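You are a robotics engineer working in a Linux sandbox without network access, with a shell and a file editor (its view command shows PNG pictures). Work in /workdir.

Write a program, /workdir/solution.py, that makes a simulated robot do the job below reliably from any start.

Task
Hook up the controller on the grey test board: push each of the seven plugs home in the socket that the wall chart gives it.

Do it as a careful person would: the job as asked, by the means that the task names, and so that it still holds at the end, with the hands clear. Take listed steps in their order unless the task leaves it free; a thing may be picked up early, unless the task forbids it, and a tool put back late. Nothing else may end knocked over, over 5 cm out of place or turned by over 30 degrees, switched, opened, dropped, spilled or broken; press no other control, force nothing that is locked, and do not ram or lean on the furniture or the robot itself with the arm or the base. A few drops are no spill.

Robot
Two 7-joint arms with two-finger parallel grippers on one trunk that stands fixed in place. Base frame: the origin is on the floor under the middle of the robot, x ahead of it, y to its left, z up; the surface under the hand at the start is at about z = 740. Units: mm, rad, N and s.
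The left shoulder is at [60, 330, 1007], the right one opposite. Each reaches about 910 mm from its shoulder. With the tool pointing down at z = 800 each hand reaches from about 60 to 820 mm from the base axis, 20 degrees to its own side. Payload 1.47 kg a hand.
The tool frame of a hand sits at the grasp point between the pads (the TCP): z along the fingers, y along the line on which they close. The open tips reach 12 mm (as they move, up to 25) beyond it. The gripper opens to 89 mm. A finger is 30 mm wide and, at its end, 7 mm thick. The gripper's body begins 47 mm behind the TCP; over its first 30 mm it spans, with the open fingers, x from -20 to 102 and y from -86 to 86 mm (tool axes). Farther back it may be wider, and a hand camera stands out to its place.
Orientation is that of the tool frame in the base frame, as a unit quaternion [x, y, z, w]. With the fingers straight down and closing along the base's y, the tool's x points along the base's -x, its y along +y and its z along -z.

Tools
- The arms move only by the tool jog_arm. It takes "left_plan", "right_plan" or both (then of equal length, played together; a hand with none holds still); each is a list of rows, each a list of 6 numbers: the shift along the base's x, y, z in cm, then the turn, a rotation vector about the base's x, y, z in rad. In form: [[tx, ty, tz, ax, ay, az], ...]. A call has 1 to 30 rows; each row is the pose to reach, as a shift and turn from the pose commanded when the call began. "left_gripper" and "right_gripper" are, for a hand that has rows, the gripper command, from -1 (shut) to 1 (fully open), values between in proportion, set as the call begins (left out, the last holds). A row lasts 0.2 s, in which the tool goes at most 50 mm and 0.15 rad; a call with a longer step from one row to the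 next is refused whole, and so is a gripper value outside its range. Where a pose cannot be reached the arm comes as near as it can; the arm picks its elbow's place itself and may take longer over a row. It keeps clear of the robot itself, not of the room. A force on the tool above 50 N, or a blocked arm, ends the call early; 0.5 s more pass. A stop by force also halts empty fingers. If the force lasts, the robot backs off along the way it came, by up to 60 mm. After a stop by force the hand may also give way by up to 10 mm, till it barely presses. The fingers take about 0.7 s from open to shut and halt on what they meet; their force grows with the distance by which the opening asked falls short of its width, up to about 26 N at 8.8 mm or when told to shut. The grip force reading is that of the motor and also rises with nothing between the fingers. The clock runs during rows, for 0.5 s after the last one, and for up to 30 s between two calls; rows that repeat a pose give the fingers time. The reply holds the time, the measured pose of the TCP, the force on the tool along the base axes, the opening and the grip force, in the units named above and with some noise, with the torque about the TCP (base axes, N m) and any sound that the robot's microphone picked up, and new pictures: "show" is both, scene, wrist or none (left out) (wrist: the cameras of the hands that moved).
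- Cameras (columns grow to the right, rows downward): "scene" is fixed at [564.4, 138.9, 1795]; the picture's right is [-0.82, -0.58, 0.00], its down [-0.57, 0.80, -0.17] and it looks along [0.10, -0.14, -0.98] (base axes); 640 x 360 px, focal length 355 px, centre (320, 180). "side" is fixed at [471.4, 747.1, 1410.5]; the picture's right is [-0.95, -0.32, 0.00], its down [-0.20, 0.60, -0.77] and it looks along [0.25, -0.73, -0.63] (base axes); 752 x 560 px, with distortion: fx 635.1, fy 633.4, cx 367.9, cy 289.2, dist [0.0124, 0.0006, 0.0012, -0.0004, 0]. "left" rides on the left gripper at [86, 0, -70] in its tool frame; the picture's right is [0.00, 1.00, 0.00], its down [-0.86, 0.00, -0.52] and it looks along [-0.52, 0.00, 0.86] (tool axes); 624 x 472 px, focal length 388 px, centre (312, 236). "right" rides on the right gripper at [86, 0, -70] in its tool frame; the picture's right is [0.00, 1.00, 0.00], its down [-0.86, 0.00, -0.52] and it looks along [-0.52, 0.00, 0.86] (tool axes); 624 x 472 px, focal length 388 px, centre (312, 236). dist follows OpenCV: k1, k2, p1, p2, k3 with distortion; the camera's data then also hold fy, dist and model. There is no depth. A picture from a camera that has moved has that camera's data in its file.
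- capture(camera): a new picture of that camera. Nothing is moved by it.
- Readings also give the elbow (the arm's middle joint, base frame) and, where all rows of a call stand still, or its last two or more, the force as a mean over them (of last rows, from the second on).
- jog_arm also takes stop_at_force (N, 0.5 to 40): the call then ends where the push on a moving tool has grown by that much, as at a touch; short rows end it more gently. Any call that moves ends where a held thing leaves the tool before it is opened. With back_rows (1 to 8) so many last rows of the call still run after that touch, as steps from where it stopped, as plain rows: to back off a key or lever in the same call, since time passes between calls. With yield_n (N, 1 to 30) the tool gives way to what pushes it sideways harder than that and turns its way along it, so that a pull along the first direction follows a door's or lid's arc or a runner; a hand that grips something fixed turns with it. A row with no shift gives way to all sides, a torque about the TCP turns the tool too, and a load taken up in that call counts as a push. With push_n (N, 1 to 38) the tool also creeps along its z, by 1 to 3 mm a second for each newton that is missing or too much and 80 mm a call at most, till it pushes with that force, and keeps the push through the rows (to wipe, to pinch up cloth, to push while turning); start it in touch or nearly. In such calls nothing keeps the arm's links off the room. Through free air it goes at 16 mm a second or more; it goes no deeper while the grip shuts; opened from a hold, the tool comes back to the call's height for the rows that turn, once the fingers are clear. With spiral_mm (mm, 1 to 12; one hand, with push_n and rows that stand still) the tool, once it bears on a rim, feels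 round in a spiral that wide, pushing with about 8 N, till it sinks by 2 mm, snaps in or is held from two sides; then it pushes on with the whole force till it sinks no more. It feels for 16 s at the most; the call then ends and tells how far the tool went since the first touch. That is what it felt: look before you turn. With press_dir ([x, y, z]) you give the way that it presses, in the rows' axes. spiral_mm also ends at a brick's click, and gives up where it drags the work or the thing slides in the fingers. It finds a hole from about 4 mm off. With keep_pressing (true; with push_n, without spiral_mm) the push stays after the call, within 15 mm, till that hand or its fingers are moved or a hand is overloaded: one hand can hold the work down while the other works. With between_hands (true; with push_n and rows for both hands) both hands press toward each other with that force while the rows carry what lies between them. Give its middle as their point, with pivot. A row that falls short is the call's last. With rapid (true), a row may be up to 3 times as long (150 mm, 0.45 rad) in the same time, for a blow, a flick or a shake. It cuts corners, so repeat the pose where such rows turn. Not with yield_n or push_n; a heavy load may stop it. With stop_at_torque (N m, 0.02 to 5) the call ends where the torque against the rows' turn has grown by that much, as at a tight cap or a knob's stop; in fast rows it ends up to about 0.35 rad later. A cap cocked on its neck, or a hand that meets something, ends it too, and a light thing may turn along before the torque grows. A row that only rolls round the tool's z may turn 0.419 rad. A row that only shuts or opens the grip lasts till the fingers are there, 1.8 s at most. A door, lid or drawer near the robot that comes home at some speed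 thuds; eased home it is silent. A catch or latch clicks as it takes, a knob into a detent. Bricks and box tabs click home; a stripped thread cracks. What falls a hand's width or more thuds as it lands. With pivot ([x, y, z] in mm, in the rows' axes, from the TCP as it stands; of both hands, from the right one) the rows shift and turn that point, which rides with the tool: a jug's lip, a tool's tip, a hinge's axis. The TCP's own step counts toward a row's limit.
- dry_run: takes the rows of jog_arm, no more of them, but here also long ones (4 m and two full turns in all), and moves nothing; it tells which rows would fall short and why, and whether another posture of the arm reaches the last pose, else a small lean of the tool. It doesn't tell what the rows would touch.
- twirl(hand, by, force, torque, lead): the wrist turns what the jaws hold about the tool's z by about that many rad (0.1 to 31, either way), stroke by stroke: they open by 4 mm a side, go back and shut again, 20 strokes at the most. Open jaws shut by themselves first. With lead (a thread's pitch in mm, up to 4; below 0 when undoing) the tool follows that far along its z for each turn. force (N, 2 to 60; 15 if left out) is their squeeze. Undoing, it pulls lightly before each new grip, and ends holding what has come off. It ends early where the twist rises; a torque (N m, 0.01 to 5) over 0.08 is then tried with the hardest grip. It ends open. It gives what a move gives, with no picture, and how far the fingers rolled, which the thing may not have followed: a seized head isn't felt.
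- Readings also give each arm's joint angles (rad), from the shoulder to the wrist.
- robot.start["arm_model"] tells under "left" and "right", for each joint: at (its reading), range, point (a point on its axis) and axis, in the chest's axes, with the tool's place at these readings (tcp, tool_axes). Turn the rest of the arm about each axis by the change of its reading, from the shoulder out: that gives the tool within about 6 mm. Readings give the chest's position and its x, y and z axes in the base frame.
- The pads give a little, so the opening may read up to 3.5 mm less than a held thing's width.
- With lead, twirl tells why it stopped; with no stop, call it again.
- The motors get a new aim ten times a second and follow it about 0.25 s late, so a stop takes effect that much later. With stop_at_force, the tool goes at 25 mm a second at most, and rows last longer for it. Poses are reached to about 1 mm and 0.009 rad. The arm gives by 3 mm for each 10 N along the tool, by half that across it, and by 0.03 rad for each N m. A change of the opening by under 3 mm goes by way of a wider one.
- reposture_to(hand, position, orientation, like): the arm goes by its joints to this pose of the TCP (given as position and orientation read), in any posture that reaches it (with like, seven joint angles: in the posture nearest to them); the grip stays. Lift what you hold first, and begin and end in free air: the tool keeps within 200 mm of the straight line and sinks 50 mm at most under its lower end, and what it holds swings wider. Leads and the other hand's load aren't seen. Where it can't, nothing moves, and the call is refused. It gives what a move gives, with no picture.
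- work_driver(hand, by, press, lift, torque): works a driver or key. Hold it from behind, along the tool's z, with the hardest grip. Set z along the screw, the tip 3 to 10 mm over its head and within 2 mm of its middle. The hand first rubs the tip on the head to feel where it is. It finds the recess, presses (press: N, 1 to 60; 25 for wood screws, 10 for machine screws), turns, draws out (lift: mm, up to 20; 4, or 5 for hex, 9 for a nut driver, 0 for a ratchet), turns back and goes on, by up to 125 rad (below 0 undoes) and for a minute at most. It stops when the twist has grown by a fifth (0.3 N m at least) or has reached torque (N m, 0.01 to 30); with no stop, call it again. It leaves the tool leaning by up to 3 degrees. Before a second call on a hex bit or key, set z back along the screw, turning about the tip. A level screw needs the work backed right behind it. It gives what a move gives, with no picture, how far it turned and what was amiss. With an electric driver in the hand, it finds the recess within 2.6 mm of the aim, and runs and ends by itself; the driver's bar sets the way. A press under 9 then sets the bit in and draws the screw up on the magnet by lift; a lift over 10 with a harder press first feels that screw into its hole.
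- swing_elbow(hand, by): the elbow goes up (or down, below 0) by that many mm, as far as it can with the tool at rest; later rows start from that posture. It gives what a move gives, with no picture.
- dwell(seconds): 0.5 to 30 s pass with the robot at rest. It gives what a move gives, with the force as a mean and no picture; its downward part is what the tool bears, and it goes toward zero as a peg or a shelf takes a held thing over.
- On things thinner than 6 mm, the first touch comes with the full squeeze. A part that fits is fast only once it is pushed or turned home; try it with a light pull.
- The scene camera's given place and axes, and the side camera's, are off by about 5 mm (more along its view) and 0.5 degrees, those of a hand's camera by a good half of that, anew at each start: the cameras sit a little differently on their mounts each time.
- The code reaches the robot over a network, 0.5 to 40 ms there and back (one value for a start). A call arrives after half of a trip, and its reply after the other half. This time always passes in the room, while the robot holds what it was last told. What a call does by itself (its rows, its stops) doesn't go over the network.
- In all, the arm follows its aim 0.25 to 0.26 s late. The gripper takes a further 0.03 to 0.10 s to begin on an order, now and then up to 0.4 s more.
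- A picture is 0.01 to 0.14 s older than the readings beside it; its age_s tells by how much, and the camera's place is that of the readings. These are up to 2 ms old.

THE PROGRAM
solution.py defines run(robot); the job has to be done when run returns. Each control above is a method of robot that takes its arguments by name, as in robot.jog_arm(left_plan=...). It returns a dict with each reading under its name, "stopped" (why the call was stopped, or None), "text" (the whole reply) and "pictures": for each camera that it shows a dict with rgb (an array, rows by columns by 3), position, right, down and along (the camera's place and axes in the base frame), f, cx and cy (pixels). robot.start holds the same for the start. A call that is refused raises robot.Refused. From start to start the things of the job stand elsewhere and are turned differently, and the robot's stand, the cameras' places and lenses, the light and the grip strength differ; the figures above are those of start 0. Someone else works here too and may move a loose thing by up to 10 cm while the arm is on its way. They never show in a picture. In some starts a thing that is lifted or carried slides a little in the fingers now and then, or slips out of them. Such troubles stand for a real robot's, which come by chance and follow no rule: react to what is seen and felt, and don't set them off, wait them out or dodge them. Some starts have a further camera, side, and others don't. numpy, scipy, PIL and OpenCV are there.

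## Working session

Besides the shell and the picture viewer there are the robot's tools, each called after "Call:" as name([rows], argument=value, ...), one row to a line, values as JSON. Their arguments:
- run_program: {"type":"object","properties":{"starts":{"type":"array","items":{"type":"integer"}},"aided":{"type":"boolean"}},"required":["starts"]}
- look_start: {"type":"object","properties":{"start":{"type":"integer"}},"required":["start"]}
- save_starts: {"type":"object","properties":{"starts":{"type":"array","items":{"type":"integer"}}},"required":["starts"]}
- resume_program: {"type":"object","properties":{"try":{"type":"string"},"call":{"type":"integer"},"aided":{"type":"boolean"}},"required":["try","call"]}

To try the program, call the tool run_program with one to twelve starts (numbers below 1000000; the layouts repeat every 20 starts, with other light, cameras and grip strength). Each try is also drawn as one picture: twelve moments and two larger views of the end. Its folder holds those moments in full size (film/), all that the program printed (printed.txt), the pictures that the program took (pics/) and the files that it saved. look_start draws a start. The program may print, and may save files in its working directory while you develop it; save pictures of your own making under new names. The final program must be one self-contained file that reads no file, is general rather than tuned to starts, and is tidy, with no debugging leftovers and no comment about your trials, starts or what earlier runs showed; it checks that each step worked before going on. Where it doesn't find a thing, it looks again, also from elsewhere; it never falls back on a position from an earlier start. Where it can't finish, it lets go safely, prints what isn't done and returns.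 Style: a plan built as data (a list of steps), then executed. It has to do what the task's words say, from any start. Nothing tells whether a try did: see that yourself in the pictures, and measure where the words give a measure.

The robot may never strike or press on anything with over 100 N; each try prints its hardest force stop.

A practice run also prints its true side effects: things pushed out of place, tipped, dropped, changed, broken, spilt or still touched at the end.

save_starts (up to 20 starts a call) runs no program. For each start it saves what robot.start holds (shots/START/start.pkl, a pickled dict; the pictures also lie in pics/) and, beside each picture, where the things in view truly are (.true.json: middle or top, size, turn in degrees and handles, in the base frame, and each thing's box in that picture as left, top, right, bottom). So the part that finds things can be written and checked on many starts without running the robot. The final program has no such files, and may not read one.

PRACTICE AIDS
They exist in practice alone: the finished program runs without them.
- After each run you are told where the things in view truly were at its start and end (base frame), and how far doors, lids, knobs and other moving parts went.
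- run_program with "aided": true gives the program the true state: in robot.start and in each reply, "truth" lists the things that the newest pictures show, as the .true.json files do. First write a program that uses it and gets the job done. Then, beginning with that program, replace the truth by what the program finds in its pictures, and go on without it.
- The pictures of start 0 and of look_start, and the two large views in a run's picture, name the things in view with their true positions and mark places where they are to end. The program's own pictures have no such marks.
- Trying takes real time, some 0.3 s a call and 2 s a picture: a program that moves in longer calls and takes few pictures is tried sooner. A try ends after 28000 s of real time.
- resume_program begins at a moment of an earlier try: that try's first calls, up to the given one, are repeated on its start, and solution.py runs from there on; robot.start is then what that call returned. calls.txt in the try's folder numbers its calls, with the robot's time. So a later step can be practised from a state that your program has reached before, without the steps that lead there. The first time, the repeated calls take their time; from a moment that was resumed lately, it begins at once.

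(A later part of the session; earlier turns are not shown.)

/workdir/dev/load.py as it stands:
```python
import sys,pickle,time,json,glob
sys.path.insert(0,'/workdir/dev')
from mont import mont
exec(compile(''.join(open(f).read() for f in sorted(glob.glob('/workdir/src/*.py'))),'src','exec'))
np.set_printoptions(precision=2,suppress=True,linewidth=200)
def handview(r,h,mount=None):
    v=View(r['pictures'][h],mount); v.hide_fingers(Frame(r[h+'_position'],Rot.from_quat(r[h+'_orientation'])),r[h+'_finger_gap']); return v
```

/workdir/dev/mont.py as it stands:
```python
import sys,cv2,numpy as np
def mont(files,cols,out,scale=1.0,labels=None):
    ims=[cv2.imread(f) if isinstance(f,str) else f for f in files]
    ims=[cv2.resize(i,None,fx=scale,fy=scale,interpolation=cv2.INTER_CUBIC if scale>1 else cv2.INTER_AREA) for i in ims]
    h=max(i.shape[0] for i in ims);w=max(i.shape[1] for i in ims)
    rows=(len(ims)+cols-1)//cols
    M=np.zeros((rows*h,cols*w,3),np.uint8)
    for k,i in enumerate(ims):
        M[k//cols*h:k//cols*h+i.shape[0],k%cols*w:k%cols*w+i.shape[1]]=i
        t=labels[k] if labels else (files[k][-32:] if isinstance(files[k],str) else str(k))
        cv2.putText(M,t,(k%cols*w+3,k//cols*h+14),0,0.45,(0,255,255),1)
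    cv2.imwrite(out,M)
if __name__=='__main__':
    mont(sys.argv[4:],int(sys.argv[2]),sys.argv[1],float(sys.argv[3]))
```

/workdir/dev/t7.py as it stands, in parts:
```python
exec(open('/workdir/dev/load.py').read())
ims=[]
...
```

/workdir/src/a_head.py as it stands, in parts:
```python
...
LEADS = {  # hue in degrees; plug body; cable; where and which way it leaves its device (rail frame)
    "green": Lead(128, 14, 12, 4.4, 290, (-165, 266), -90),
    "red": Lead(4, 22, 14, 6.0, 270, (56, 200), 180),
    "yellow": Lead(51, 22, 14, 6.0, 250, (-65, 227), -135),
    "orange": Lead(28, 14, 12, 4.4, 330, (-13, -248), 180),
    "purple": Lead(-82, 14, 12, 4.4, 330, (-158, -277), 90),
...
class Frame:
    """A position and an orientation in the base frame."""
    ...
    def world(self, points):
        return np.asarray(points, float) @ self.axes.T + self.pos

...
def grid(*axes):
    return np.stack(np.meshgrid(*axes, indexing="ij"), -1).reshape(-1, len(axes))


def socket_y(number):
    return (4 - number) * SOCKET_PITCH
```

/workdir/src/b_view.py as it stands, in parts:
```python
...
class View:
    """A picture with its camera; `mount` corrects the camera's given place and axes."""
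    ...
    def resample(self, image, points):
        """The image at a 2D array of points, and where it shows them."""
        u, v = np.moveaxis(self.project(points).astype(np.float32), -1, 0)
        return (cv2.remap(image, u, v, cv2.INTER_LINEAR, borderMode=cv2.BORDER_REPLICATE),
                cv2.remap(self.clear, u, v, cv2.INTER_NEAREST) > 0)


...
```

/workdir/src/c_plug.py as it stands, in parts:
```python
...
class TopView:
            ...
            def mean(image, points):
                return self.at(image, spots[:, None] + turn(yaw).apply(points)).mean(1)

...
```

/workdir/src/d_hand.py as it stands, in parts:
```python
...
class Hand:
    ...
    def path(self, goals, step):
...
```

```bash
cd /workdir && cat > dev/layouts.py <<'E'
import json,glob,numpy as np
def layout(s):
    T={}
    for f in glob.glob(f'/workdir/shots/{s}/pics/*.true.json'):
        for x in json.load(open(f))['things']: T[x['name']]=x
    return T
RAILY={6:-60,10:-10,19:-10,12:90,15:90,16:90,17:90,3:140}
def plugs(s):
    T=layout(s);Y=RAILY.get(s,40);out={}
    for n in 'red yellow green purple blue orange black'.split():
        p=T.get(n+' lead plug')
        if p: out[n]=(p['centre'][0]-698,p['centre'][1]-Y,((p['yaw']+90+90)%180)-90)
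    return out
if __name__=='__main__':
    for s in range(20): print(f'{s:2d}',' '.join(f'{n[:3]}({x:4.0f},{y:4.0f},{a:3.0f})' for n,(x,y,a) in plugs(s).items()))
E
python3 dev/layouts.py
python3 - <<'E'
exec(open('/workdir/dev/load.py').read())
import os
def topdown(png,rail,mount,level=2.5):
    d=json.load(open(png[:-4]+'.json')); d['rgb']=cv2.imread(png)[...,::-1]
    v=View(d,mount); xs=np.arange(-260,100,0.5); ys=np.arange(-300,300,0.5)
    rgb,seen=v.resample(v.rgb,rail.world(grid(xs,ys,[level-20]).reshape(len(xs),len(ys),3)))
    im=(rgb*seen[...,None])[::-1,::-1,::-1].astype('uint8').copy()
    for x in range(-250,100,50): cv2.line(im,(0,int((100-x)*2)),(1200,int((100-x)*2)),(255,255,255),1); cv2.putText(im,str(x),(2,int((100-x)*2)-2),0,.4,(0,255,255))
    for y in range(-250,300,50): cv2.line(im,(int((300-y)*2),0),(int((300-y)*2),720),(255,255,255),1); cv2.putText(im,str(y),(int((300-y)*2)+2,715),0,.4,(0,255,255))
    return im
print(json.load(open('/workdir/runs/006_start0/pics/320_right.json')))
rail=Frame([698,40,764],0.)
mont([topdown('/workdir/runs/006_start0/pics/320_right.png',rail,np.array([.4,.25,2,0,0,0])),topdown('/workdir/runs/006_start0/pics/037_right.png',rail,np.array([.4,.25,2,0,0,0]))],1,'/tmp/m.png')
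E
```

```text
 0 red( -97, 177,  2) yel( -73,  90,-11) gre(-152,  45, -7) pur(-140,   3,  2) blu( -68, -27,  0) ora( -67,-126,  0) bla( -46,-188, -1)
 1 red( -85, 175, 11) yel( -68, 103, -2) gre( -84,  40,-11) pur(-100,  -9, 12) blu(-116, -56, 11) ora( -82, -94,-10) bla( -38,-169,  4)
 2 red(-124, 182,  3) yel( -92, 125,  1) gre( -96,  65,-11) pur(-132, -13,  9) blu( -74, -26, -2) ora(-126,-103, -3) bla(-106,-168,  6)
 3 red( -65, 166,  6) yel( -66,  86, -9) gre(-119,  48, -4) pur(-107,  -3,  7) blu(-109, -42, -1) ora(-118,-119, -8) bla( -56,-177,  4)
 4 red( -93, 137,  7) yel(-119,  96, -1) gre(-143,  57, -3) pur( -89,  -3, 14) blu( -72, -69,  2) ora(-129,-104, -1) bla( -71,-137, -3)
 5 red(-125, 132, -1) yel(-135,  78,  1) gre(-130,  30, -5) pur( -79, -19, 11) blu(-139, -52,  8) ora(-102,-101, -8) bla( -62,-190,  5)
 6 red(-119, 134,  1) yel( -94,  87, -1) gre(-145,  48, -9) pur( -80,   1,  1) blu( -85, -49, 11) ora( -66,-139,-12) bla( -72,-184,  4)
 7 red( -85, 160,  6) yel(-133,  84, -6) gre(-125,  40, -9) pur(-124, -16,  2) blu(-140, -59,  5) ora( -74,-105, -8) bla( -79,-149,  4)
 8 red( -87, 172, -2) yel( -62, 113, -3) gre(-106,  57,-11) pur( -81, -18, 14) blu( -68, -68, 11) ora(-117,-110, -2) bla( -56,-138,  1)
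 9 red(-131, 161,  9) yel(-107, 104,  3) gre(-133,  35, -6) pur(-124, -22,  2) blu( -94, -56,  9) ora(-117,-136, -5) bla( -96,-188,  9)
10 red( -94, 134, -1) yel(-102,  86, -8) gre(-101,  41, -6) pur( -83, -16,  8) blu( -85, -50,  2) ora( -68,-138, -8) bla( -99,-185,  1)
11 red(-110, 146, 12) yel(-102,  93, -3) gre( -93,  45, -7) pur(-105,  -8,  9) blu(-103, -72,  0) ora(-115,-136, -6) bla( -39,-190,  7)
12 red( -71, 146,  9) yel(-132, 115, -6) gre(-142,  67, -3) pur(-123,  -7,  7) blu(-137, -66, -1) ora(-113,-115,  1) bla( -78,-152,  6)
13 red( -58, 166,  5) yel( -59, 111, -5) gre(-103,  62,-15) pur( -96, -19,  7) blu(-134, -53,  0) ora(-118,-111,  3) bla( -96,-173,  8)
14 red(-130, 138,  3) yel( -74, 109, -4) gre(-150,  30, -9) pur(-110,  -2,  1) blu(-114, -57, -2) ora(-102, -90, -1) bla(-100,-157,  0)
15 red(-116, 147,  2) yel( -75,  80,  3) gre(-153,  63,  0) pur( -77, -24,  5) blu(-135, -59,  4) ora(-125,-114,-11) bla(-111,-164,  4)
16 red(-114, 139,  3) yel( -96,  93, -6) gre( -90,  49, -7) pur( -72, -13,  0) blu(-133, -63,  9) ora( -75, -87, -6) bla( -98,-176,  3)
17 red( -55, 143, 12) yel(-127, 107, -6) gre(-106,  71, -1) pur(-145,  12,  3) blu( -99, -22,  0) ora( -55,-107, -4) bla( -41,-184,  5)
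18 red( -77, 148, 11) yel(-108,  92,  1) gre(-127,  34,-10) pur( -74,  -4, 10) blu( -93, -56,  7) ora(-124, -92,-10) bla( -53,-181,  0)
19 red( -90, 183,  3) yel( -98, 106, -1) gre(-144,  32,-13) pur( -92, -13,  8) blu( -96, -65,  8) ora( -59, -99, -7) bla( -66,-147,  2)
{'position': [478.0, 38.2, 1088.9], 'right': [0.0012, 1.0, 0.0058], 'down': [0.8555, -0.0041, 0.5179], 'along': [0.518, 0.0043, -0.8555], 'f': 388.3, 'cx': 312.0, 'cy': 236.0, 'age_s': 0.019}
```

View /tmp/m.png

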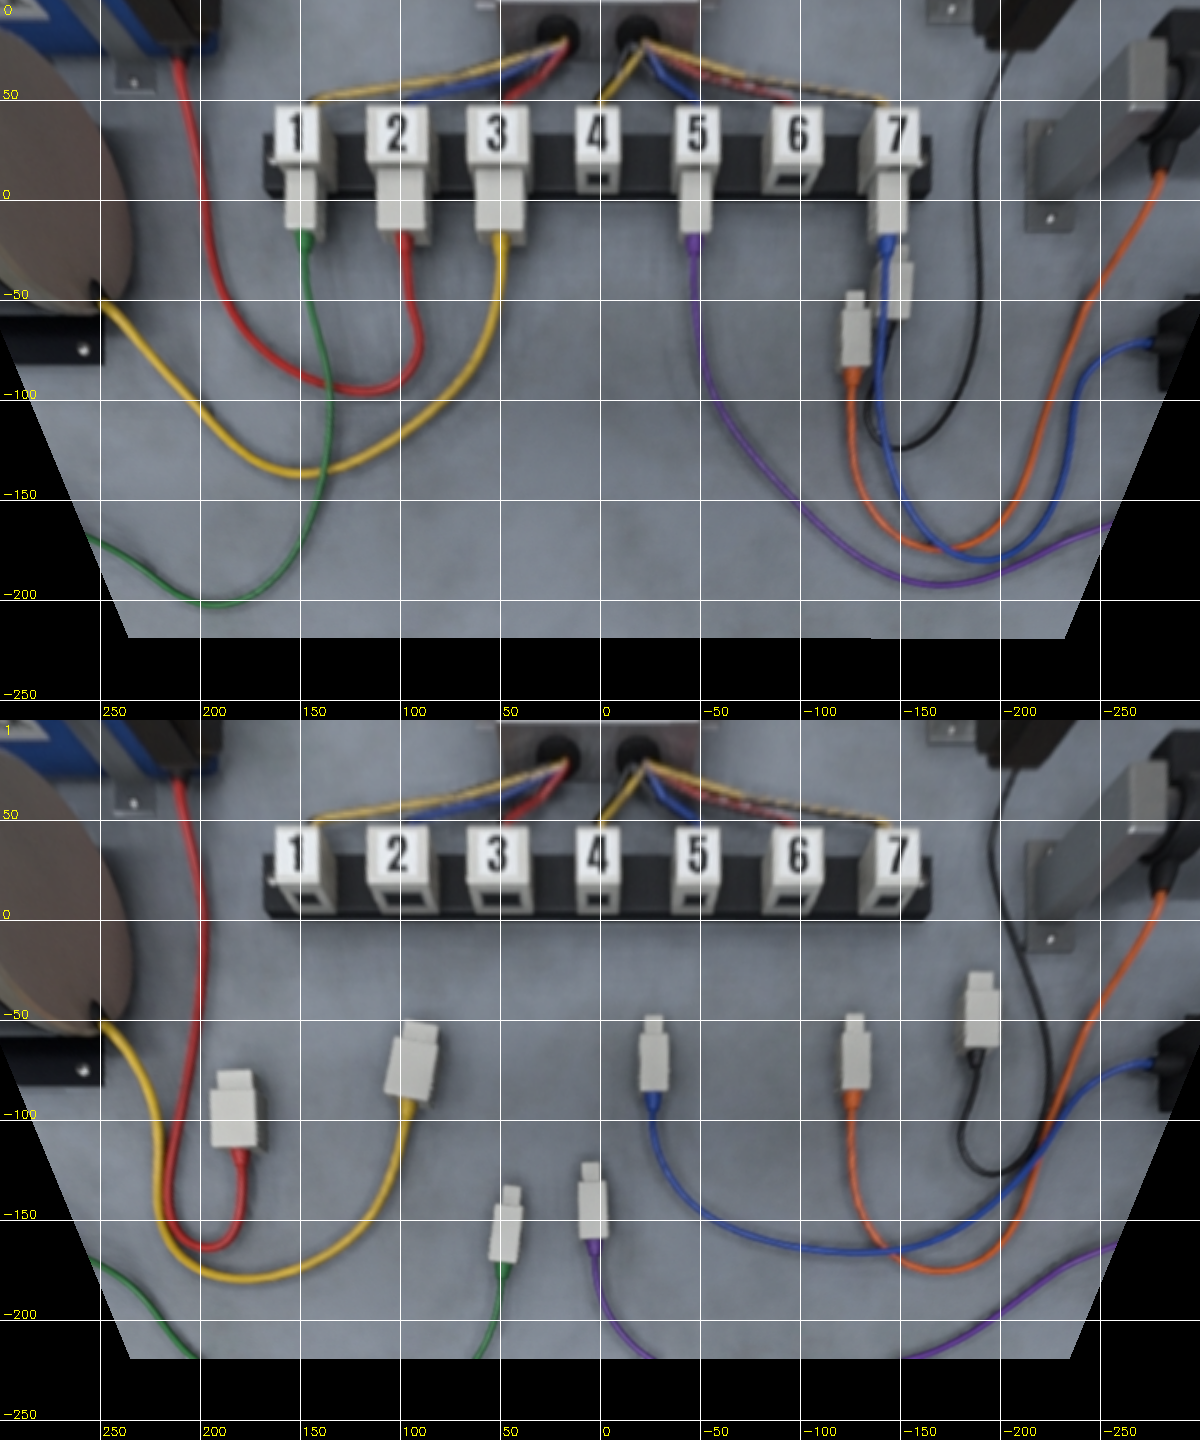

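```bash
cd /workdir && cat >> dev/load.py <<'E'
def loadpic(png):
    d=json.load(open(png[:-4]+'.json')); d['rgb']=cv2.imread(png)[...,::-1]; return d
def topdown(png,rail,mount=None,level=2.5,step=0.5,lines=True):
    v=View(loadpic(png),mount) if isinstance(png,str) else png; xs=np.arange(-260,100,step); ys=np.arange(-300,300,step)
    rgb,seen=v.resample(v.rgb,rail.world(grid(xs,ys,[level-20]).reshape(len(xs),len(ys),3)))
    im=(rgb*seen[...,None])[::-1,::-1,::-1].astype('uint8').copy(); k=1/step
    if lines:
      for x in range(-250,100,50): cv2.line(im,(0,int((100-x)*k)),(int(600*k),int((100-x)*k)),(200,200,200),1); cv2.putText(im,str(x),(2,int((100-x)*k)-2),0,.4,(0,255,255))
      for y in range(-250,300,50): cv2.line(im,(int((300-y)*k),0),(int((300-y)*k),int(360*k)),(200,200,200),1); cv2.putText(im,str(y),(int((300-y)*k)+2,int(360*k)-5),0,.4,(0,255,255))
    return im
E
python3 - <<'E'
exec(open('/workdir/dev/load.py').read())
from layouts import *
ims=[];lab=[]
for s in range(20):
    f=f'/workdir/shots/{s}/pics/000_side.png'
    import os
    if not os.path.exists(f): f=f'/workdir/shots/{s}/pics/000_scene.png'
    ims.append(topdown(f,Frame([698,RAILY.get(s,40),764],0.),step=1.25,lines=False)); lab.append(str(s))
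mont(ims,4,'/tmp/m.png',1.0,lab)
for s in range(20):
    T=layout(s);Y=RAILY.get(s,40)
    print(s,[ (n[:3],int(min(c[0] for c in T[n+' lead']['corners'])-698)) for n in LEADS if n+' lead' in T])
E
```

```text
0 [('gre', -227), ('red', -159), ('yel', -165), ('ora', -174), ('pur', -211), ('bla', -120), ('blu', -142)]
1 [('gre', -165), ('red', -150), ('yel', -169), ('ora', -168), ('pur', -184), ('bla', -112), ('blu', -198)]
2 [('gre', -217), ('red', -173), ('yel', -193), ('ora', -196), ('pur', -215), ('bla', -156), ('blu', -148)]
3 [('gre', -197), ('red', -141), ('yel', -162), ('ora', -194), ('pur', -183), ('bla', -126), ('blu', -180)]
4 [('gre', -224), ('red', -154), ('yel', -201), ('ora', -198), ('pur', -168), ('bla', -138), ('blu', -169)]
5 [('gre', -198), ('red', -174), ('yel', -208), ('ora', -178), ('pur', -165), ('bla', -134), ('blu', -209)]
6 [('gre', -225), ('red', -170), ('yel', -182), ('ora', -173), ('pur', -158), ('bla', -138), ('blu', -167)]
7 [('gre', -201), ('red', -153), ('yel', -208), ('ora', -169), ('pur', -208), ('bla', -141), ('blu', -213)]
8 [('gre', -214), ('red', -154), ('yel', -169), ('ora', -194), ('pur', -166), ('bla', -129), ('blu', -171)]
9 [('gre', -205), ('red', -178), ('yel', -196), ('ora', -198), ('pur', -210), ('bla', -153), ('blu', -175)]
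10 [('gre', -175), ('red', -155), ('yel', -188), ('ora', -175), ('pur', -165), ('bla', -153), ('blu', -160)]
11 [('gre', -171), ('red', -165), ('yel', -189), ('ora', -198), ('pur', -186), ('bla', -114), ('blu', -187)]
12 [('gre', -228), ('red', -144), ('yel', -213), ('ora', -194), ('pur', -203), ('bla', -141), ('blu', -213)]
13 [('gre', -221), ('red', -134), ('yel', -168), ('ora', -196), ('pur', -181), ('bla', -152), ('blu', -202)]
14 [('gre', -217), ('red', -176), ('yel', -180), ('ora', -182), ('pur', -183), ('bla', -153), ('blu', -192)]
15 [('gre', -234), ('red', -167), ('yel', -164), ('ora', -198), ('pur', -168), ('bla', -159), ('blu', -204)]
16 [('gre', -169), ('red', -166), ('yel', -187), ('ora', -163), ('pur', -158), ('bla', -156), ('blu', -209)]
17 [('gre', -217), ('red', -133), ('yel', -208), ('ora', -158), ('pur', -211), ('bla', -115), ('blu', -162)]
18 [('gre', -198), ('red', -147), ('yel', -193), ('ora', -189), ('pur', -158), ('bla', -126), ('blu', -180)]
19 [('gre', -214), ('red', -158), ('yel', -188), ('ora', -159), ('pur', -177), ('bla', -136), ('blu', -188)]
```

View /tmp/m.png

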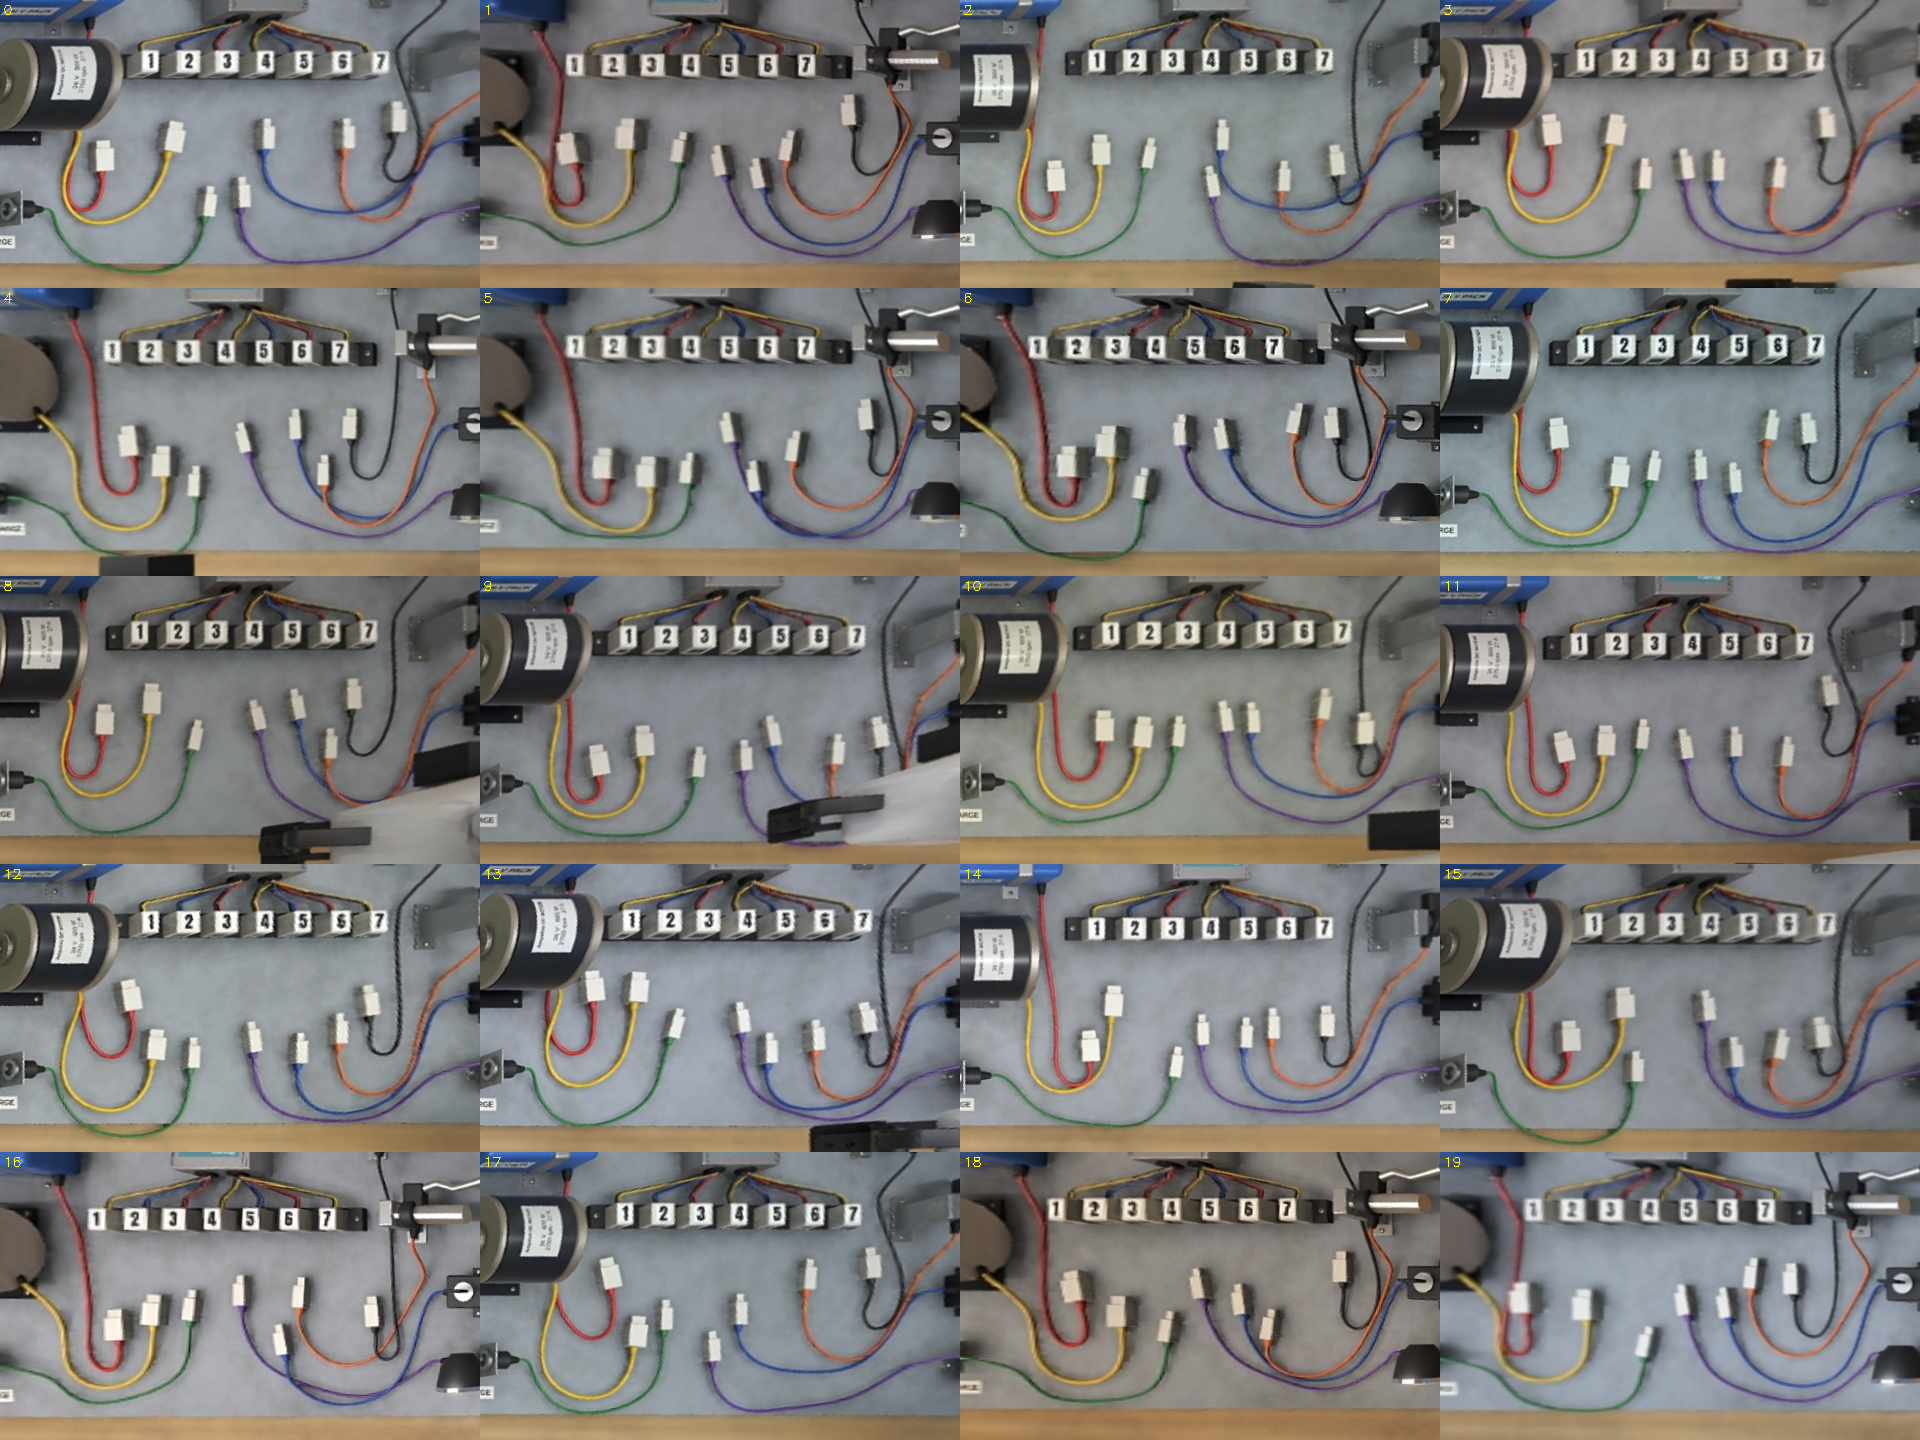

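```bash
cd /workdir && cp solution.py dev/solution_006.py && cat > solution.py <<'E'
import numpy as np, pickle
from scipy.spatial.transform import Rotation as R
np.set_printoptions(precision=2,suppress=True,linewidth=200)
DOWN=R.from_quat([0,1,0,0])
def run(robot):
    st={'r':robot.start}
    P=lambda: np.array(st['r']['left_position'])
    Q=lambda: R.from_quat(st['r']['left_orientation'])
    st['aim']=P(); st['q']=Q()
    def go(p,step,touch=None,rest=0,**kw):
        d=np.array(p)-st['aim']; n=int(max(1,np.ceil(np.linalg.norm(d)/step))); rv=(DOWN*st['q'].inv()).as_rotvec()
        rows=[[*(d*k/n/10),*(rv*k/n)] for k in list(range(1,n+1))+[n]*rest]
        rows=[[float(v) for v in r] for r in rows]
        if touch: kw['stop_at_force']=touch
        st['r']=robot.jog_arm(left_plan=rows,**kw)
        if st['r']['stopped']: st['aim']=P(); st['q']=Q(); return False
        st['aim']=np.array(p,float); st['q']=DOWN; return True
    home=np.array([670.4,178.4,785.1])
    offs=[(0,0),(0,0),(0,0)]+[(0,z) for z in (-3,-2,-1.5,-1,-.5,.5,1,1.5,2,3)]+[(y,0) for y in (-3,-2,-1.5,-1,-.5,.5,1,1.5,2,3)]+[(0,0)]
    for dy,dz in offs:
        go(home+[-12,dy,dz],6)
        go(home+[-5,dy,dz],1.0); a=P()-home
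        go(home+[-1,dy,dz],1.0); b=P()-home
        free=go(home+[5,dy,dz],0.6,touch=4); c=P()-home
        print((dy,dz),'at-5',a,'at-1',b,'end',c,free,st['r']['left_wrist_force'],np.degrees((Q()*DOWN.inv()).as_rotvec()),st['r'].get('heard'))
        go(st['aim']+[-10,0,0],2)
    for dy,dz in [(2.5,0),]:
        go(home+[-12,dy,dz],6)
        go(home+[5,dy,dz],0.8,touch=3); print('touch',P()-home)
        r=st['r']=robot.jog_arm(left_plan=[[0.]*6]*3,push_n=20,spiral_mm=4,press_dir=[1,0,0])
        print(P()-home,r['text'])
E
```

```text
(no output)
```

Call:
resume_program(try="006_start0", call=116, aided=true)

```text
start 0: the program ran to its end; ended at 392 s after 123 calls; force stops 0; side effects: none; picture: runs/007_start0/film.png
truly, at the start (base frame, mm): red lead middle [625.0, 239.0, 749.0]; red lead plug middle [601.0, 217.0, 751.0], turned -88.0 degrees; yellow lead middle [562.0, 212.0, 751.0]; yellow lead plug middle [625.0, 130.0, 751.0], turned -101.0 degrees; green lead middle [486.0, 192.0, 749.0]; green lead plug middle [546.0, 85.0, 750.0], turned -97.0 degrees; purple lead middle [497.0, -91.0, 750.0]; purple lead plug middle [558.0, 43.0, 750.0], turned -88.0 degrees; blue lead middle [566.0, -103.0, 749.0]; blue lead plug middle [630.0, 13.0, 750.0], turned -90.0 degrees; orange lead middle [587.0, -155.0, 752.0]; orange lead plug middle [631.0, -86.0, 750.0], turned -90.0 degrees; black lead middle [662.0, -166.0, 751.0]; black lead plug middle [652.0, -148.0, 750.0], turned -91.0 degrees; lithium cell middle [533.0, -377.0, 775.0], turned -90.0 degrees; lithium cell middle [599.0, -377.0, 775.0], turned -90.0 degrees
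truly, at the end (base frame, mm): red lead middle [630.0, 206.0, 749.0]; red lead plug middle [617.0, 170.0, 751.0], turned -74.0 degrees; yellow lead middle [562.0, 213.0, 751.0]; yellow lead plug middle [626.0, 131.0, 751.0], turned -101.0 degrees; green lead middle [472.0, 197.0, 748.0]; green lead plug middle [512.0, 88.0, 750.0], turned -98.0 degrees; purple lead middle [497.0, -91.0, 750.0]; purple lead plug middle [558.0, 43.0, 750.0], turned -88.0 degrees; blue lead middle [566.0, -103.0, 749.0]; blue lead plug middle [630.0, 13.0, 750.0], turned -90.0 degrees; orange lead middle [587.0, -155.0, 752.0]; orange lead plug middle [631.0, -86.0, 750.0], turned -90.0 degrees; black lead middle [662.0, -166.0, 751.0]; black lead plug middle [652.0, -148.0, 750.0], turned -91.0 degrees; lithium cell middle [533.0, -377.0, 775.0], turned -90.0 degrees; lithium cell middle [599.0, -377.0, 775.0], turned -90.0 degrees
at-1 [-1.1 -0.7  1.6] end [ 5.6 -0.3  1.6] True [-0.2, -0.1, -0.3] [ 0.    0.11 -0.11] None
(0, 3) at-5 [-4.3 -0.3  2. ] at-1 [-1.   0.6  2.1] end [5.8 0.1 3.4] True [-0.2, 0.9, -0.2] [ 0.    0.11 -0.11] None
(-3, 0) at-5 [-4.6 -3.5  0.1] at-1 [-0.3 -2.9 -0.8] end [ 5.7 -3.5 -0.2] True [0.6, 0.3, -0.7] [ 0.    0.11 -0.11] None
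(-2, 0) at-5 [-4.8 -2.9 -0.6] at-1 [-0.7 -2.7 -0.4] end [ 5.4 -1.8 -0.1] True [0.3, -0.4, 0.2] [ 0.    0.11 -0.11] None
(-1.5, 0) at-5 [-4.3 -1.3  0.2] at-1 [-1.1 -1.3 -0.2] end [ 5.8 -1.4 -0.1] True [0.0, -0.2, 0.2] [ 0.    0.11 -0.11] None
(-1, 0) at-5 [-5.2 -1.1  0.1] at-1 [-0.9 -1.  -0.9] end [ 5.  -1.1 -0.3] True [0.1, -0.6, -0.3] [ 0.    0.11 -0.11] None
(-0.5, 0) at-5 [-4.5 -0.4 -0.1] at-1 [-0.8 -0.9 -0.4] end [ 4.3 -0.4 -0.3] True [0.1, -0.7, 0.0] [ 0.    0.11 -0.11] None
(0.5, 0) at-5 [-4.2  0.1  0.7] at-1 [-0.6  0.7 -0.4] end [5.3 0.2 0. ] True [1.2, 0.4, -0.1] [ 0.    0.11 -0.11] None
(1, 0) at-5 [-4.6  1.   0.1] at-1 [-0.9  1.3 -0.2] end [ 4.9  1.7 -0.7] True [-0.4, 0.5, 1.2] [ 0.    0.11 -0.11] None
(1.5, 0) at-5 [-5.   2.2 -0.8] at-1 [-0.8  1.3 -0.2] end [ 5.   1.2 -0.3] True [0.5, -0.1, 1.0] [ 0.    0.11 -0.11] None
(2, 0) at-5 [-4.6  1.9 -0.5] at-1 [-0.2  1.9 -1.2] end [ 5.4  1.8 -0.3] True [0.1, -0.5, -0.2] [ 0.    0.11 -0.11] None
(3, 0) at-5 [-4.7  3.5 -0.1] at-1 [-0.7  2.4 -0.4] end [ 5.6  2.6 -0.1] True [1.6, 0.4, 0.0] [ 0.    0.11 -0.11] None
(0, 0) at-5 [-4.5 -0.3  0. ] at-1 [-0.5  0.1  0. ] end [ 5.3  0.1 -1.5] True [-0.7, 0.5, 0.6] [ 0.    0.11 -0.11] None
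touch [ 5.3  2.6 -0.1]
[12.7  0.1  0.4] time_s: 391.9
left_position: [683.1, 178.5, 785.5]
left_orientation: [-0.002, 1.0, 0.0, -0.003]
left_wrist_force: [-9.7, 4.2, 3.2]
left_mean force: [-7.81, 0.33, 0.64]
left_ft_torque: [0.02, 0.07, 0.01]
left_finger_gap: 0.0
left_grip_force: 19.6
left_joint angles: [0.192, 0.794, 0.063, 1.417, -0.054, 0.937, -2.871]
left_elbow: [298.0, 280.2, 1177.4]
right_position: [499.6, -340.0, 1020.3]
right_orientation: [-0.001, 1.0, 0.0, 0.0]
right_wrist_force: [-0.3, 0.6, 0.9]
right_mean force: [0.0, -0.05, -0.05]
right_ft_torque: [0.03, -0.03, -0.03]
right_finger_gap: 88.7
right_grip_force: 0.1
right_joint angles: [0.97, -0.218, -0.913, 2.025, -0.182, 1.257, -3.016]
right_elbow: [78.2, -382.1, 1299.5]
left joints allow a turn about the tool's z of: [0.524, -6.283]
the left tool went since the first touch: [0.0, -2.4, 1.6]
chest position: [-0.2, 0.1, 1007.0]
chest axes: [[1.0, 0.0, 0.0003], [0.0, 1.0, 0.0], [-0.0003, 0.0, 1.0]]
```

```bash
cd /workdir && head -20 runs/007_start0/printed.txt; ls runs/007_start0 runs/007_start0/pics | head -30; sed -n '40,125p' runs/007_start0/calls.txt | tr '\n' ';'
```

```text
(0, 0) at-5 [-4.7 -0.2 -0.7] at-1 [-0.4 -0.6 -0.8] end [ 5.6 -0.1 -0.9] True [0.5, 0.0, -0.3] [ 0.    0.11 -0.11] None
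(0, 0) at-5 [-5.  -0.3 -1.1] at-1 [-1.1 -0.2 -0.9] end [ 5.4  0.1 -0.2] True [1.0, 0.0, -0.7] [ 0.    0.11 -0.11] None
(0, 0) at-5 [-5.  -0.2 -0.2] at-1 [-0.6 -0.2 -0.5] end [ 5.3 -0.5 -1. ] True [-0.7, -0.2, -0.5] [ 0.    0.11 -0.11] None
(0, -3) at-5 [-4.8 -0.3 -3. ] at-1 [-0.6 -1.1 -3.3] end [ 5.8 -0.1 -3.1] True [1.0, -0.4, 0.4] [ 0.    0.11 -0.11] None
(0, -2) at-5 [-4.6  0.3 -2.4] at-1 [-0.9  0.  -3.7] end [ 5.3  0.7 -2.2] True [0.4, 0.5, 0.0] [ 0.    0.11 -0.11] None
(0, -1.5) at-5 [-4.5 -0.3 -2.1] at-1 [-1.1 -0.9 -2.1] end [ 5.6  0.  -2.3] True [0.0, 0.4, 0.3] [ 0.    0.11 -0.11] None
(0, -1) at-5 [-5.1 -0.2 -1.3] at-1 [-1.1  0.  -1.8] end [ 5.1 -0.2 -1.4] True [0.1, 0.3, 0.0] [ 0.    0.11 -0.11] None
(0, -0.5) at-5 [-3.9  0.2 -0.5] at-1 [ 0.  -0.4 -0.8] end [ 6.3 -0.8 -1.3] True [-0.5, -0.3, 0.1] [ 0.    0.11 -0.11] None
(0, 0.5) at-5 [-4.9 -0.1  1. ] at-1 [-0.4 -0.7  0.2] end [5.5 0.  0.1] True [0.4, 0.3, -0.8] [ 0.    0.11 -0.11] None
(0, 1) at-5 [-4.5 -0.1  0.6] at-1 [-1.4  0.3  0.1] end [ 5.1 -0.1  0.3] True [-0.3, 0.2, 0.2] [ 0.    0.11 -0.11] None
(0, 1.5) at-5 [-4.6  0.   0.8] at-1 [-0.8  0.3  1.3] end [4.6 0.1 1.3] True [0.2, 0.2, 0.6] [ 0.    0.11 -0.11] None
(0, 2) at-5 [-3.5  0.6  2.2] at-1 [-1.1 -0.7  1.6] end [ 5.6 -0.3  1.6] True [-0.2, -0.1, -0.3] [ 0.    0.11 -0.11] None
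(0, 3) at-5 [-4.3 -0.3  2. ] at-1 [-1.   0.6  2.1] end [5.8 0.1 3.4] True [-0.2, 0.9, -0.2] [ 0.    0.11 -0.11] None
(-3, 0) at-5 [-4.6 -3.5  0.1] at-1 [-0.3 -2.9 -0.8] end [ 5.7 -3.5 -0.2] True [0.6, 0.3, -0.7] [ 0.    0.11 -0.11] None
(-2, 0) at-5 [-4.8 -2.9 -0.6] at-1 [-0.7 -2.7 -0.4] end [ 5.4 -1.8 -0.1] True [0.3, -0.4, 0.2] [ 0.    0.11 -0.11] None
(-1.5, 0) at-5 [-4.3 -1.3  0.2] at-1 [-1.1 -1.3 -0.2] end [ 5.8 -1.4 -0.1] True [0.0, -0.2, 0.2] [ 0.    0.11 -0.11] None
(-1, 0) at-5 [-5.2 -1.1  0.1] at-1 [-0.9 -1.  -0.9] end [ 5.  -1.1 -0.3] True [0.1, -0.6, -0.3] [ 0.    0.11 -0.11] None
(-0.5, 0) at-5 [-4.5 -0.4 -0.1] at-1 [-0.8 -0.9 -0.4] end [ 4.3 -0.4 -0.3] True [0.1, -0.7, 0.0] [ 0.    0.11 -0.11] None
(0.5, 0) at-5 [-4.2  0.1  0.7] at-1 [-0.6  0.7 -0.4] end [5.3 0.2 0. ] True [1.2, 0.4, -0.1] [ 0.    0.11 -0.11] None
(1, 0) at-5 [-4.6  1.   0.1] at-1 [-0.9  1.3 -0.2] end [ 4.9  1.7 -0.7] True [-0.4, 0.5, 1.2] [ 0.    0.11 -0.11] None
runs/007_start0:
calls.txt
film
film.png
printed.txt
solution.py
40 58.0 s jog_arm;41 59.1 s jog_arm;42 60.4 s jog_arm;43 62.1 s jog_arm;44 62.1 s capture;45 65.4 s jog_arm;46 65.4 s capture;47 66.8 s jog_arm;48 68.2 s jog_arm;49 70.3 s jog_arm;50 72.0 s jog_arm;51 73.5 s jog_arm;52 75.5 s jog_arm;53 76.8 s jog_arm;54 78.0 s jog_arm;55 79.1 s jog_arm;56 80.7 s reposture_to;57 82.1 s jog_arm;58 84.2 s reposture_to;59 85.9 s jog_arm;60 88.1 s jog_arm;61 88.1 s capture;62 89.7 s jog_arm;63 91.8 s jog_arm;64 94.7 s jog_arm;65 96.2 s jog_arm;66 98.2 s jog_arm;67 100.1 s jog_arm;68 101.4 s jog_arm;69 102.5 s jog_arm;70 103.8 s jog_arm;71 104.9 s jog_arm;72 105.0 s capture;73 106.4 s jog_arm;74 107.7 s jog_arm;75 108.5 s jog_arm;76 110.1 s jog_arm;77 111.7 s jog_arm;78 114.4 s jog_arm;79 114.4 s capture;80 115.9 s jog_arm;81 116.6 s jog_arm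;82 117.3 s jog_arm;83 117.4 s capture;84 122.2 s jog_arm;85 124.5 s jog_arm;86 126.0 s jog_arm;87 127.2 s jog_arm;88 128.3 s jog_arm;89 129.8 s jog_arm;90 129.8 s capture;91 130.8 s jog_arm;92 132.0 s jog_arm;93 132.0 s capture;94 133.8 s jog_arm;95 135.2 s jog_arm;96 137.3 s jog_arm;97 138.8 s jog_arm;98 141.4 s jog_arm;99 141.4 s capture;100 142.8 s jog_arm;101 142.9 s capture;102 147.4 s jog_arm;103 149.8 s jog_arm;104 151.7 s jog_arm;105 152.9 s jog_arm;106 154.1 s jog_arm;107 155.8 s jog_arm;108 155.9 s capture;109 157.2 s jog_arm;110 158.7 s jog_arm;111 159.4 s jog_arm;112 161.8 s jog_arm;113 163.1 s jog_arm;114 167.2 s jog_arm;115 167.2 s capture;116 168.7 s jog_arm;117 170.0 s jog_arm;118 172.0 s jog_arm;119 173.3 s jog_arm;120 175.8 s jog_arm;121 177.4 s jog_arm;122 178.3 s jog_arm;123 180.3 s jog_arm;124 181.6 s jog_arm;125 184.2 s jog_arm;ls: cannot access 'runs/007_start0/pics': No such file or directory
```

View /workdir/runs/007_start0/film.png

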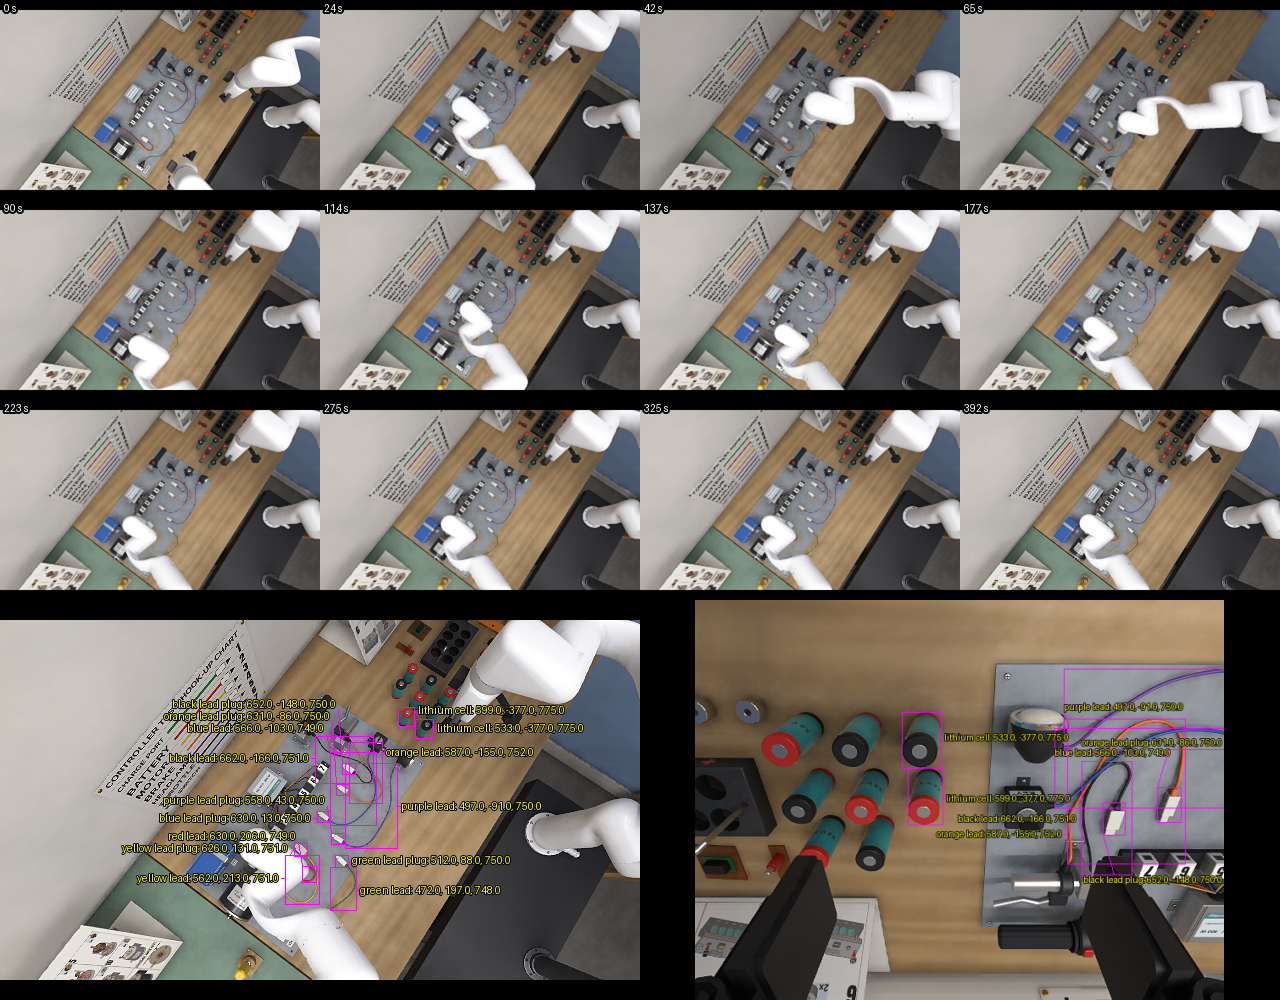

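```bash
cd /workdir && cat > dev/fitlead.py <<'E'
exec(open('/workdir/dev/load.py').read())
from layouts import *
def bez(anchor,heading,length,ratio,x,y,yaw,n=60):
    back=-np.array([np.cos(yaw),np.sin(yaw)]); B=np.array([x,y])+28*back; A=np.array(anchor,float); h=np.array([np.cos(heading),np.sin(heading)])
    t=np.linspace(0,1,n)[:,None]; ks=np.arange(0,500,5.)[:,None,None]
    f=lambda k:(1-t)**3*B+3*(1-t)**2*t*(B+k*back)+3*(1-t)*t*t*(A+ratio*k*h)+t**3*A
    L=np.linalg.norm(np.diff(f(ks),axis=1),axis=2).sum(1)
    return f(np.interp(length,np.maximum.accumulate(L),ks.ravel()))
def dist(path,pts):
    a,b=path[:-1],path[1:]; d=b-a
    u=np.clip((((pts[:,None]-a)*d).sum(2))/((d*d).sum(1)+1e-9),0,1)
    return np.linalg.norm(pts[:,None]-(a+u[...,None]*d),axis=2).min(1)
HOME={'red':[(-70,88),(-90,100),(-96,120),(-90,150),(-70,175),(-30,190)],'yellow':[(-62,52),(-92,70),(-117,100),(-137,150),(-120,185),(-92,208)],
'green':[(-90,137),(-140,137),(-175,152),(-200,190),(-190,225)],'purple':[(-72,-50),(-110,-65),(-150,-100),(-180,-135),(-192,-170),(-180,-220)],
'blue':[(-100,-138),(-150,-150),(-180,-190),(-165,-222),(-110,-237)]}
SOCK={'green': 1, 'red': 2, 'yellow': 3, 'orange': 4, 'purple': 5, 'black': 6, 'blue': 7}
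if __name__=='__main__':
  for n,lead in LEADS.items():
    data=[]
    for s in range(20):
        T=layout(s);Y=RAILY.get(s,40);P=plugs(s)
        if n not in P: continue
        pts=np.array([T[n+' lead']['centre']]+T[n+' lead']['corners'])[:,:2]-[698,Y]
        data.append((P[n],pts))
    def res(p,home=True):
        r=[dist(bez(lead.anchor,np.radians(p[0]),p[1],p[2],x,y,np.radians(a)),pts) for (x,y,a),pts in data]
        if home and n in HOME: r.append(2*dist(bez(lead.anchor,np.radians(p[0]),p[1],p[2],-9,socket_y(SOCK[n]),0),np.array(HOME[n],float)))
        return np.concatenate(r)
    o=least_squares(res,[lead.heading if lead.heading!=180 else 179,lead.length,1],x_scale=[10,10,.2],diff_step=1e-2)
    r=res(o.x,False); print(n,o.x,'rms',np.sqrt((r**2).mean()).round(1),'max',r.max().round(1), (res(o.x)[len(r):]/2).round())
    print('   z',[layout(s)[n+' lead plug']['foot_top_z'] for s in range(20) if layout(s)[n+' lead plug']['foot_top_z'][1]>744.5+lead.height])
E
python3 dev/fitlead.py
```

```text
green [-114.33  260.93    1.43] rms 6.9 max 24.8 [ 0.  3.  1. 12.  9.]
   z []
red [178.54 281.14   2.25] rms 7.0 max 20.5 [ 9.  6.  4. 13.  6.  4.]
   z []
yellow [-169.88  252.28    0.96] rms 12.8 max 30.1 [ 2.  0.  6. 16.  5.  6.]
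   z []
orange [297.88 305.67   0.16] rms 4.9 max 18.3 []
   z []
purple [107.48 314.55   7.56] rms 4.2 max 13.1 [ 0.  1.  1. 11. 18.  8.]
   z []
black [172.75 400.42  -0.08] rms 4.2 max 16.5 []
   z [[744.0, 760.0]]
blue [157.29 284.55   0.36] rms 8.1 max 27.4 [ 3.  4. 11. 13. 11.]
   z []
```

```bash
cd /workdir && cat > dev/fitlead2.py <<'E'
exec(open('/workdir/dev/fitlead.py').read().split("if __name__")[0])
def spiral(anchor,arrive,length,x,y,yaw,n=30):
    side=np.sign(anchor[1]); th0=yaw+side*np.pi
    B=np.array([x,y])-28*np.array([np.cos(yaw),np.sin(yaw)]); s=(np.arange(n)+.5)/n
    basis=np.stack([np.sin(np.pi*s),np.sin(2*np.pi*s)],1); c=np.zeros(2)
    for _ in range(25):
        th=th0+(arrive-th0)*s+basis@c; d=np.stack([np.cos(th),np.sin(th)],1)*length/n
        e=np.array(anchor)-B-d.sum(0); J=np.stack([-d[:,1],d[:,0]])@basis
        st=np.linalg.solve(J.T@J+100*np.eye(2),J.T@e); c+=np.clip(st,-.3,.3)
    return np.vstack([B,B+np.cumsum(d,0)])
init={'green':90,'red':0,'yellow':45,'orange':0,'purple':-90,'black':-20,'blue':-90}
out={}
for n,lead in LEADS.items():
    data=[]
    for s in range(20):
        T=layout(s);Y=RAILY.get(s,40);P=plugs(s)
        if n not in P: continue
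        pts=np.array([T[n+' lead']['centre']]+T[n+' lead']['corners'])[:,:2]-[698,Y]
        data.append((P[n],pts))
    def res(p,home=True):
        r=[dist(spiral(lead.anchor,np.radians(p[0]),p[1],x,y,np.radians(a)),pts) for (x,y,a),pts in data]
        if home and n in HOME: r.append(4*dist(spiral(lead.anchor,np.radians(p[0]),p[1],-9,socket_y(SOCK[n]),0),np.array(HOME[n],float)))
        return np.concatenate(r)
    o=least_squares(res,[init[n]+1,lead.length],x_scale=[10,10],diff_step=1e-2); out[n]=o.x
    r=res(o.x,False); print(n,o.x,'rms',np.sqrt((r**2).mean()).round(1),'max',r.max().round(1), (res(o.x)[len(r):]/4).round())
rail=Frame([698,40,764],0.)
ims=[topdown('/workdir/runs/006_start0/pics/320_right.png',rail,np.array([.4,.25,2,0,0,0])),topdown('/workdir/runs/006_start0/pics/037_right.png',rail,np.array([.4,.25,2,0,0,0]))]
for n,p in out.items():
    x,y,a=plugs(0)[n]
    for im,path in zip(ims,[spiral(LEADS[n].anchor,np.radians(p[0]),p[1],-9,socket_y(SOCK[n]),0),spiral(LEADS[n].anchor,np.radians(p[0]),p[1],x,y,np.radians(a))]):
        for q in path: cv2.circle(im,(int((300-q[1])*2),int((100-q[0])*2)),3,{'green':(0,255,0),'red':(0,0,255),'yellow':(0,255,255),'orange':(0,140,255),'purple':(255,0,255),'black':(0,0,0),'blue':(255,100,0)}[n],-1)
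mont(ims,1,'/tmp/m.png')
E
python3 dev/fitlead2.py
```

```text
green [ 44.71 260.47] rms 9.0 max 26.0 [ 1.  3.  7. 11.  1.]
red [  6.1  270.39] rms 14.2 max 41.0 [12. 14.  7.  5. 13. 12.]
yellow [ 34.06 254.67] rms 14.4 max 35.3 [ 3.  5.  3. 13. 10.  3.]
orange [-49.07 272.51] rms 11.1 max 32.3 []
purple [-60.87 316.92] rms 10.8 max 30.3 [ 0.  1.  0. 10. 13.  2.]
black [-45.87 306.13] rms 14.6 max 39.3 []
blue [-33.3  286.24] rms 10.3 max 34.2 [ 4.  0. 14. 12. 10.]
```

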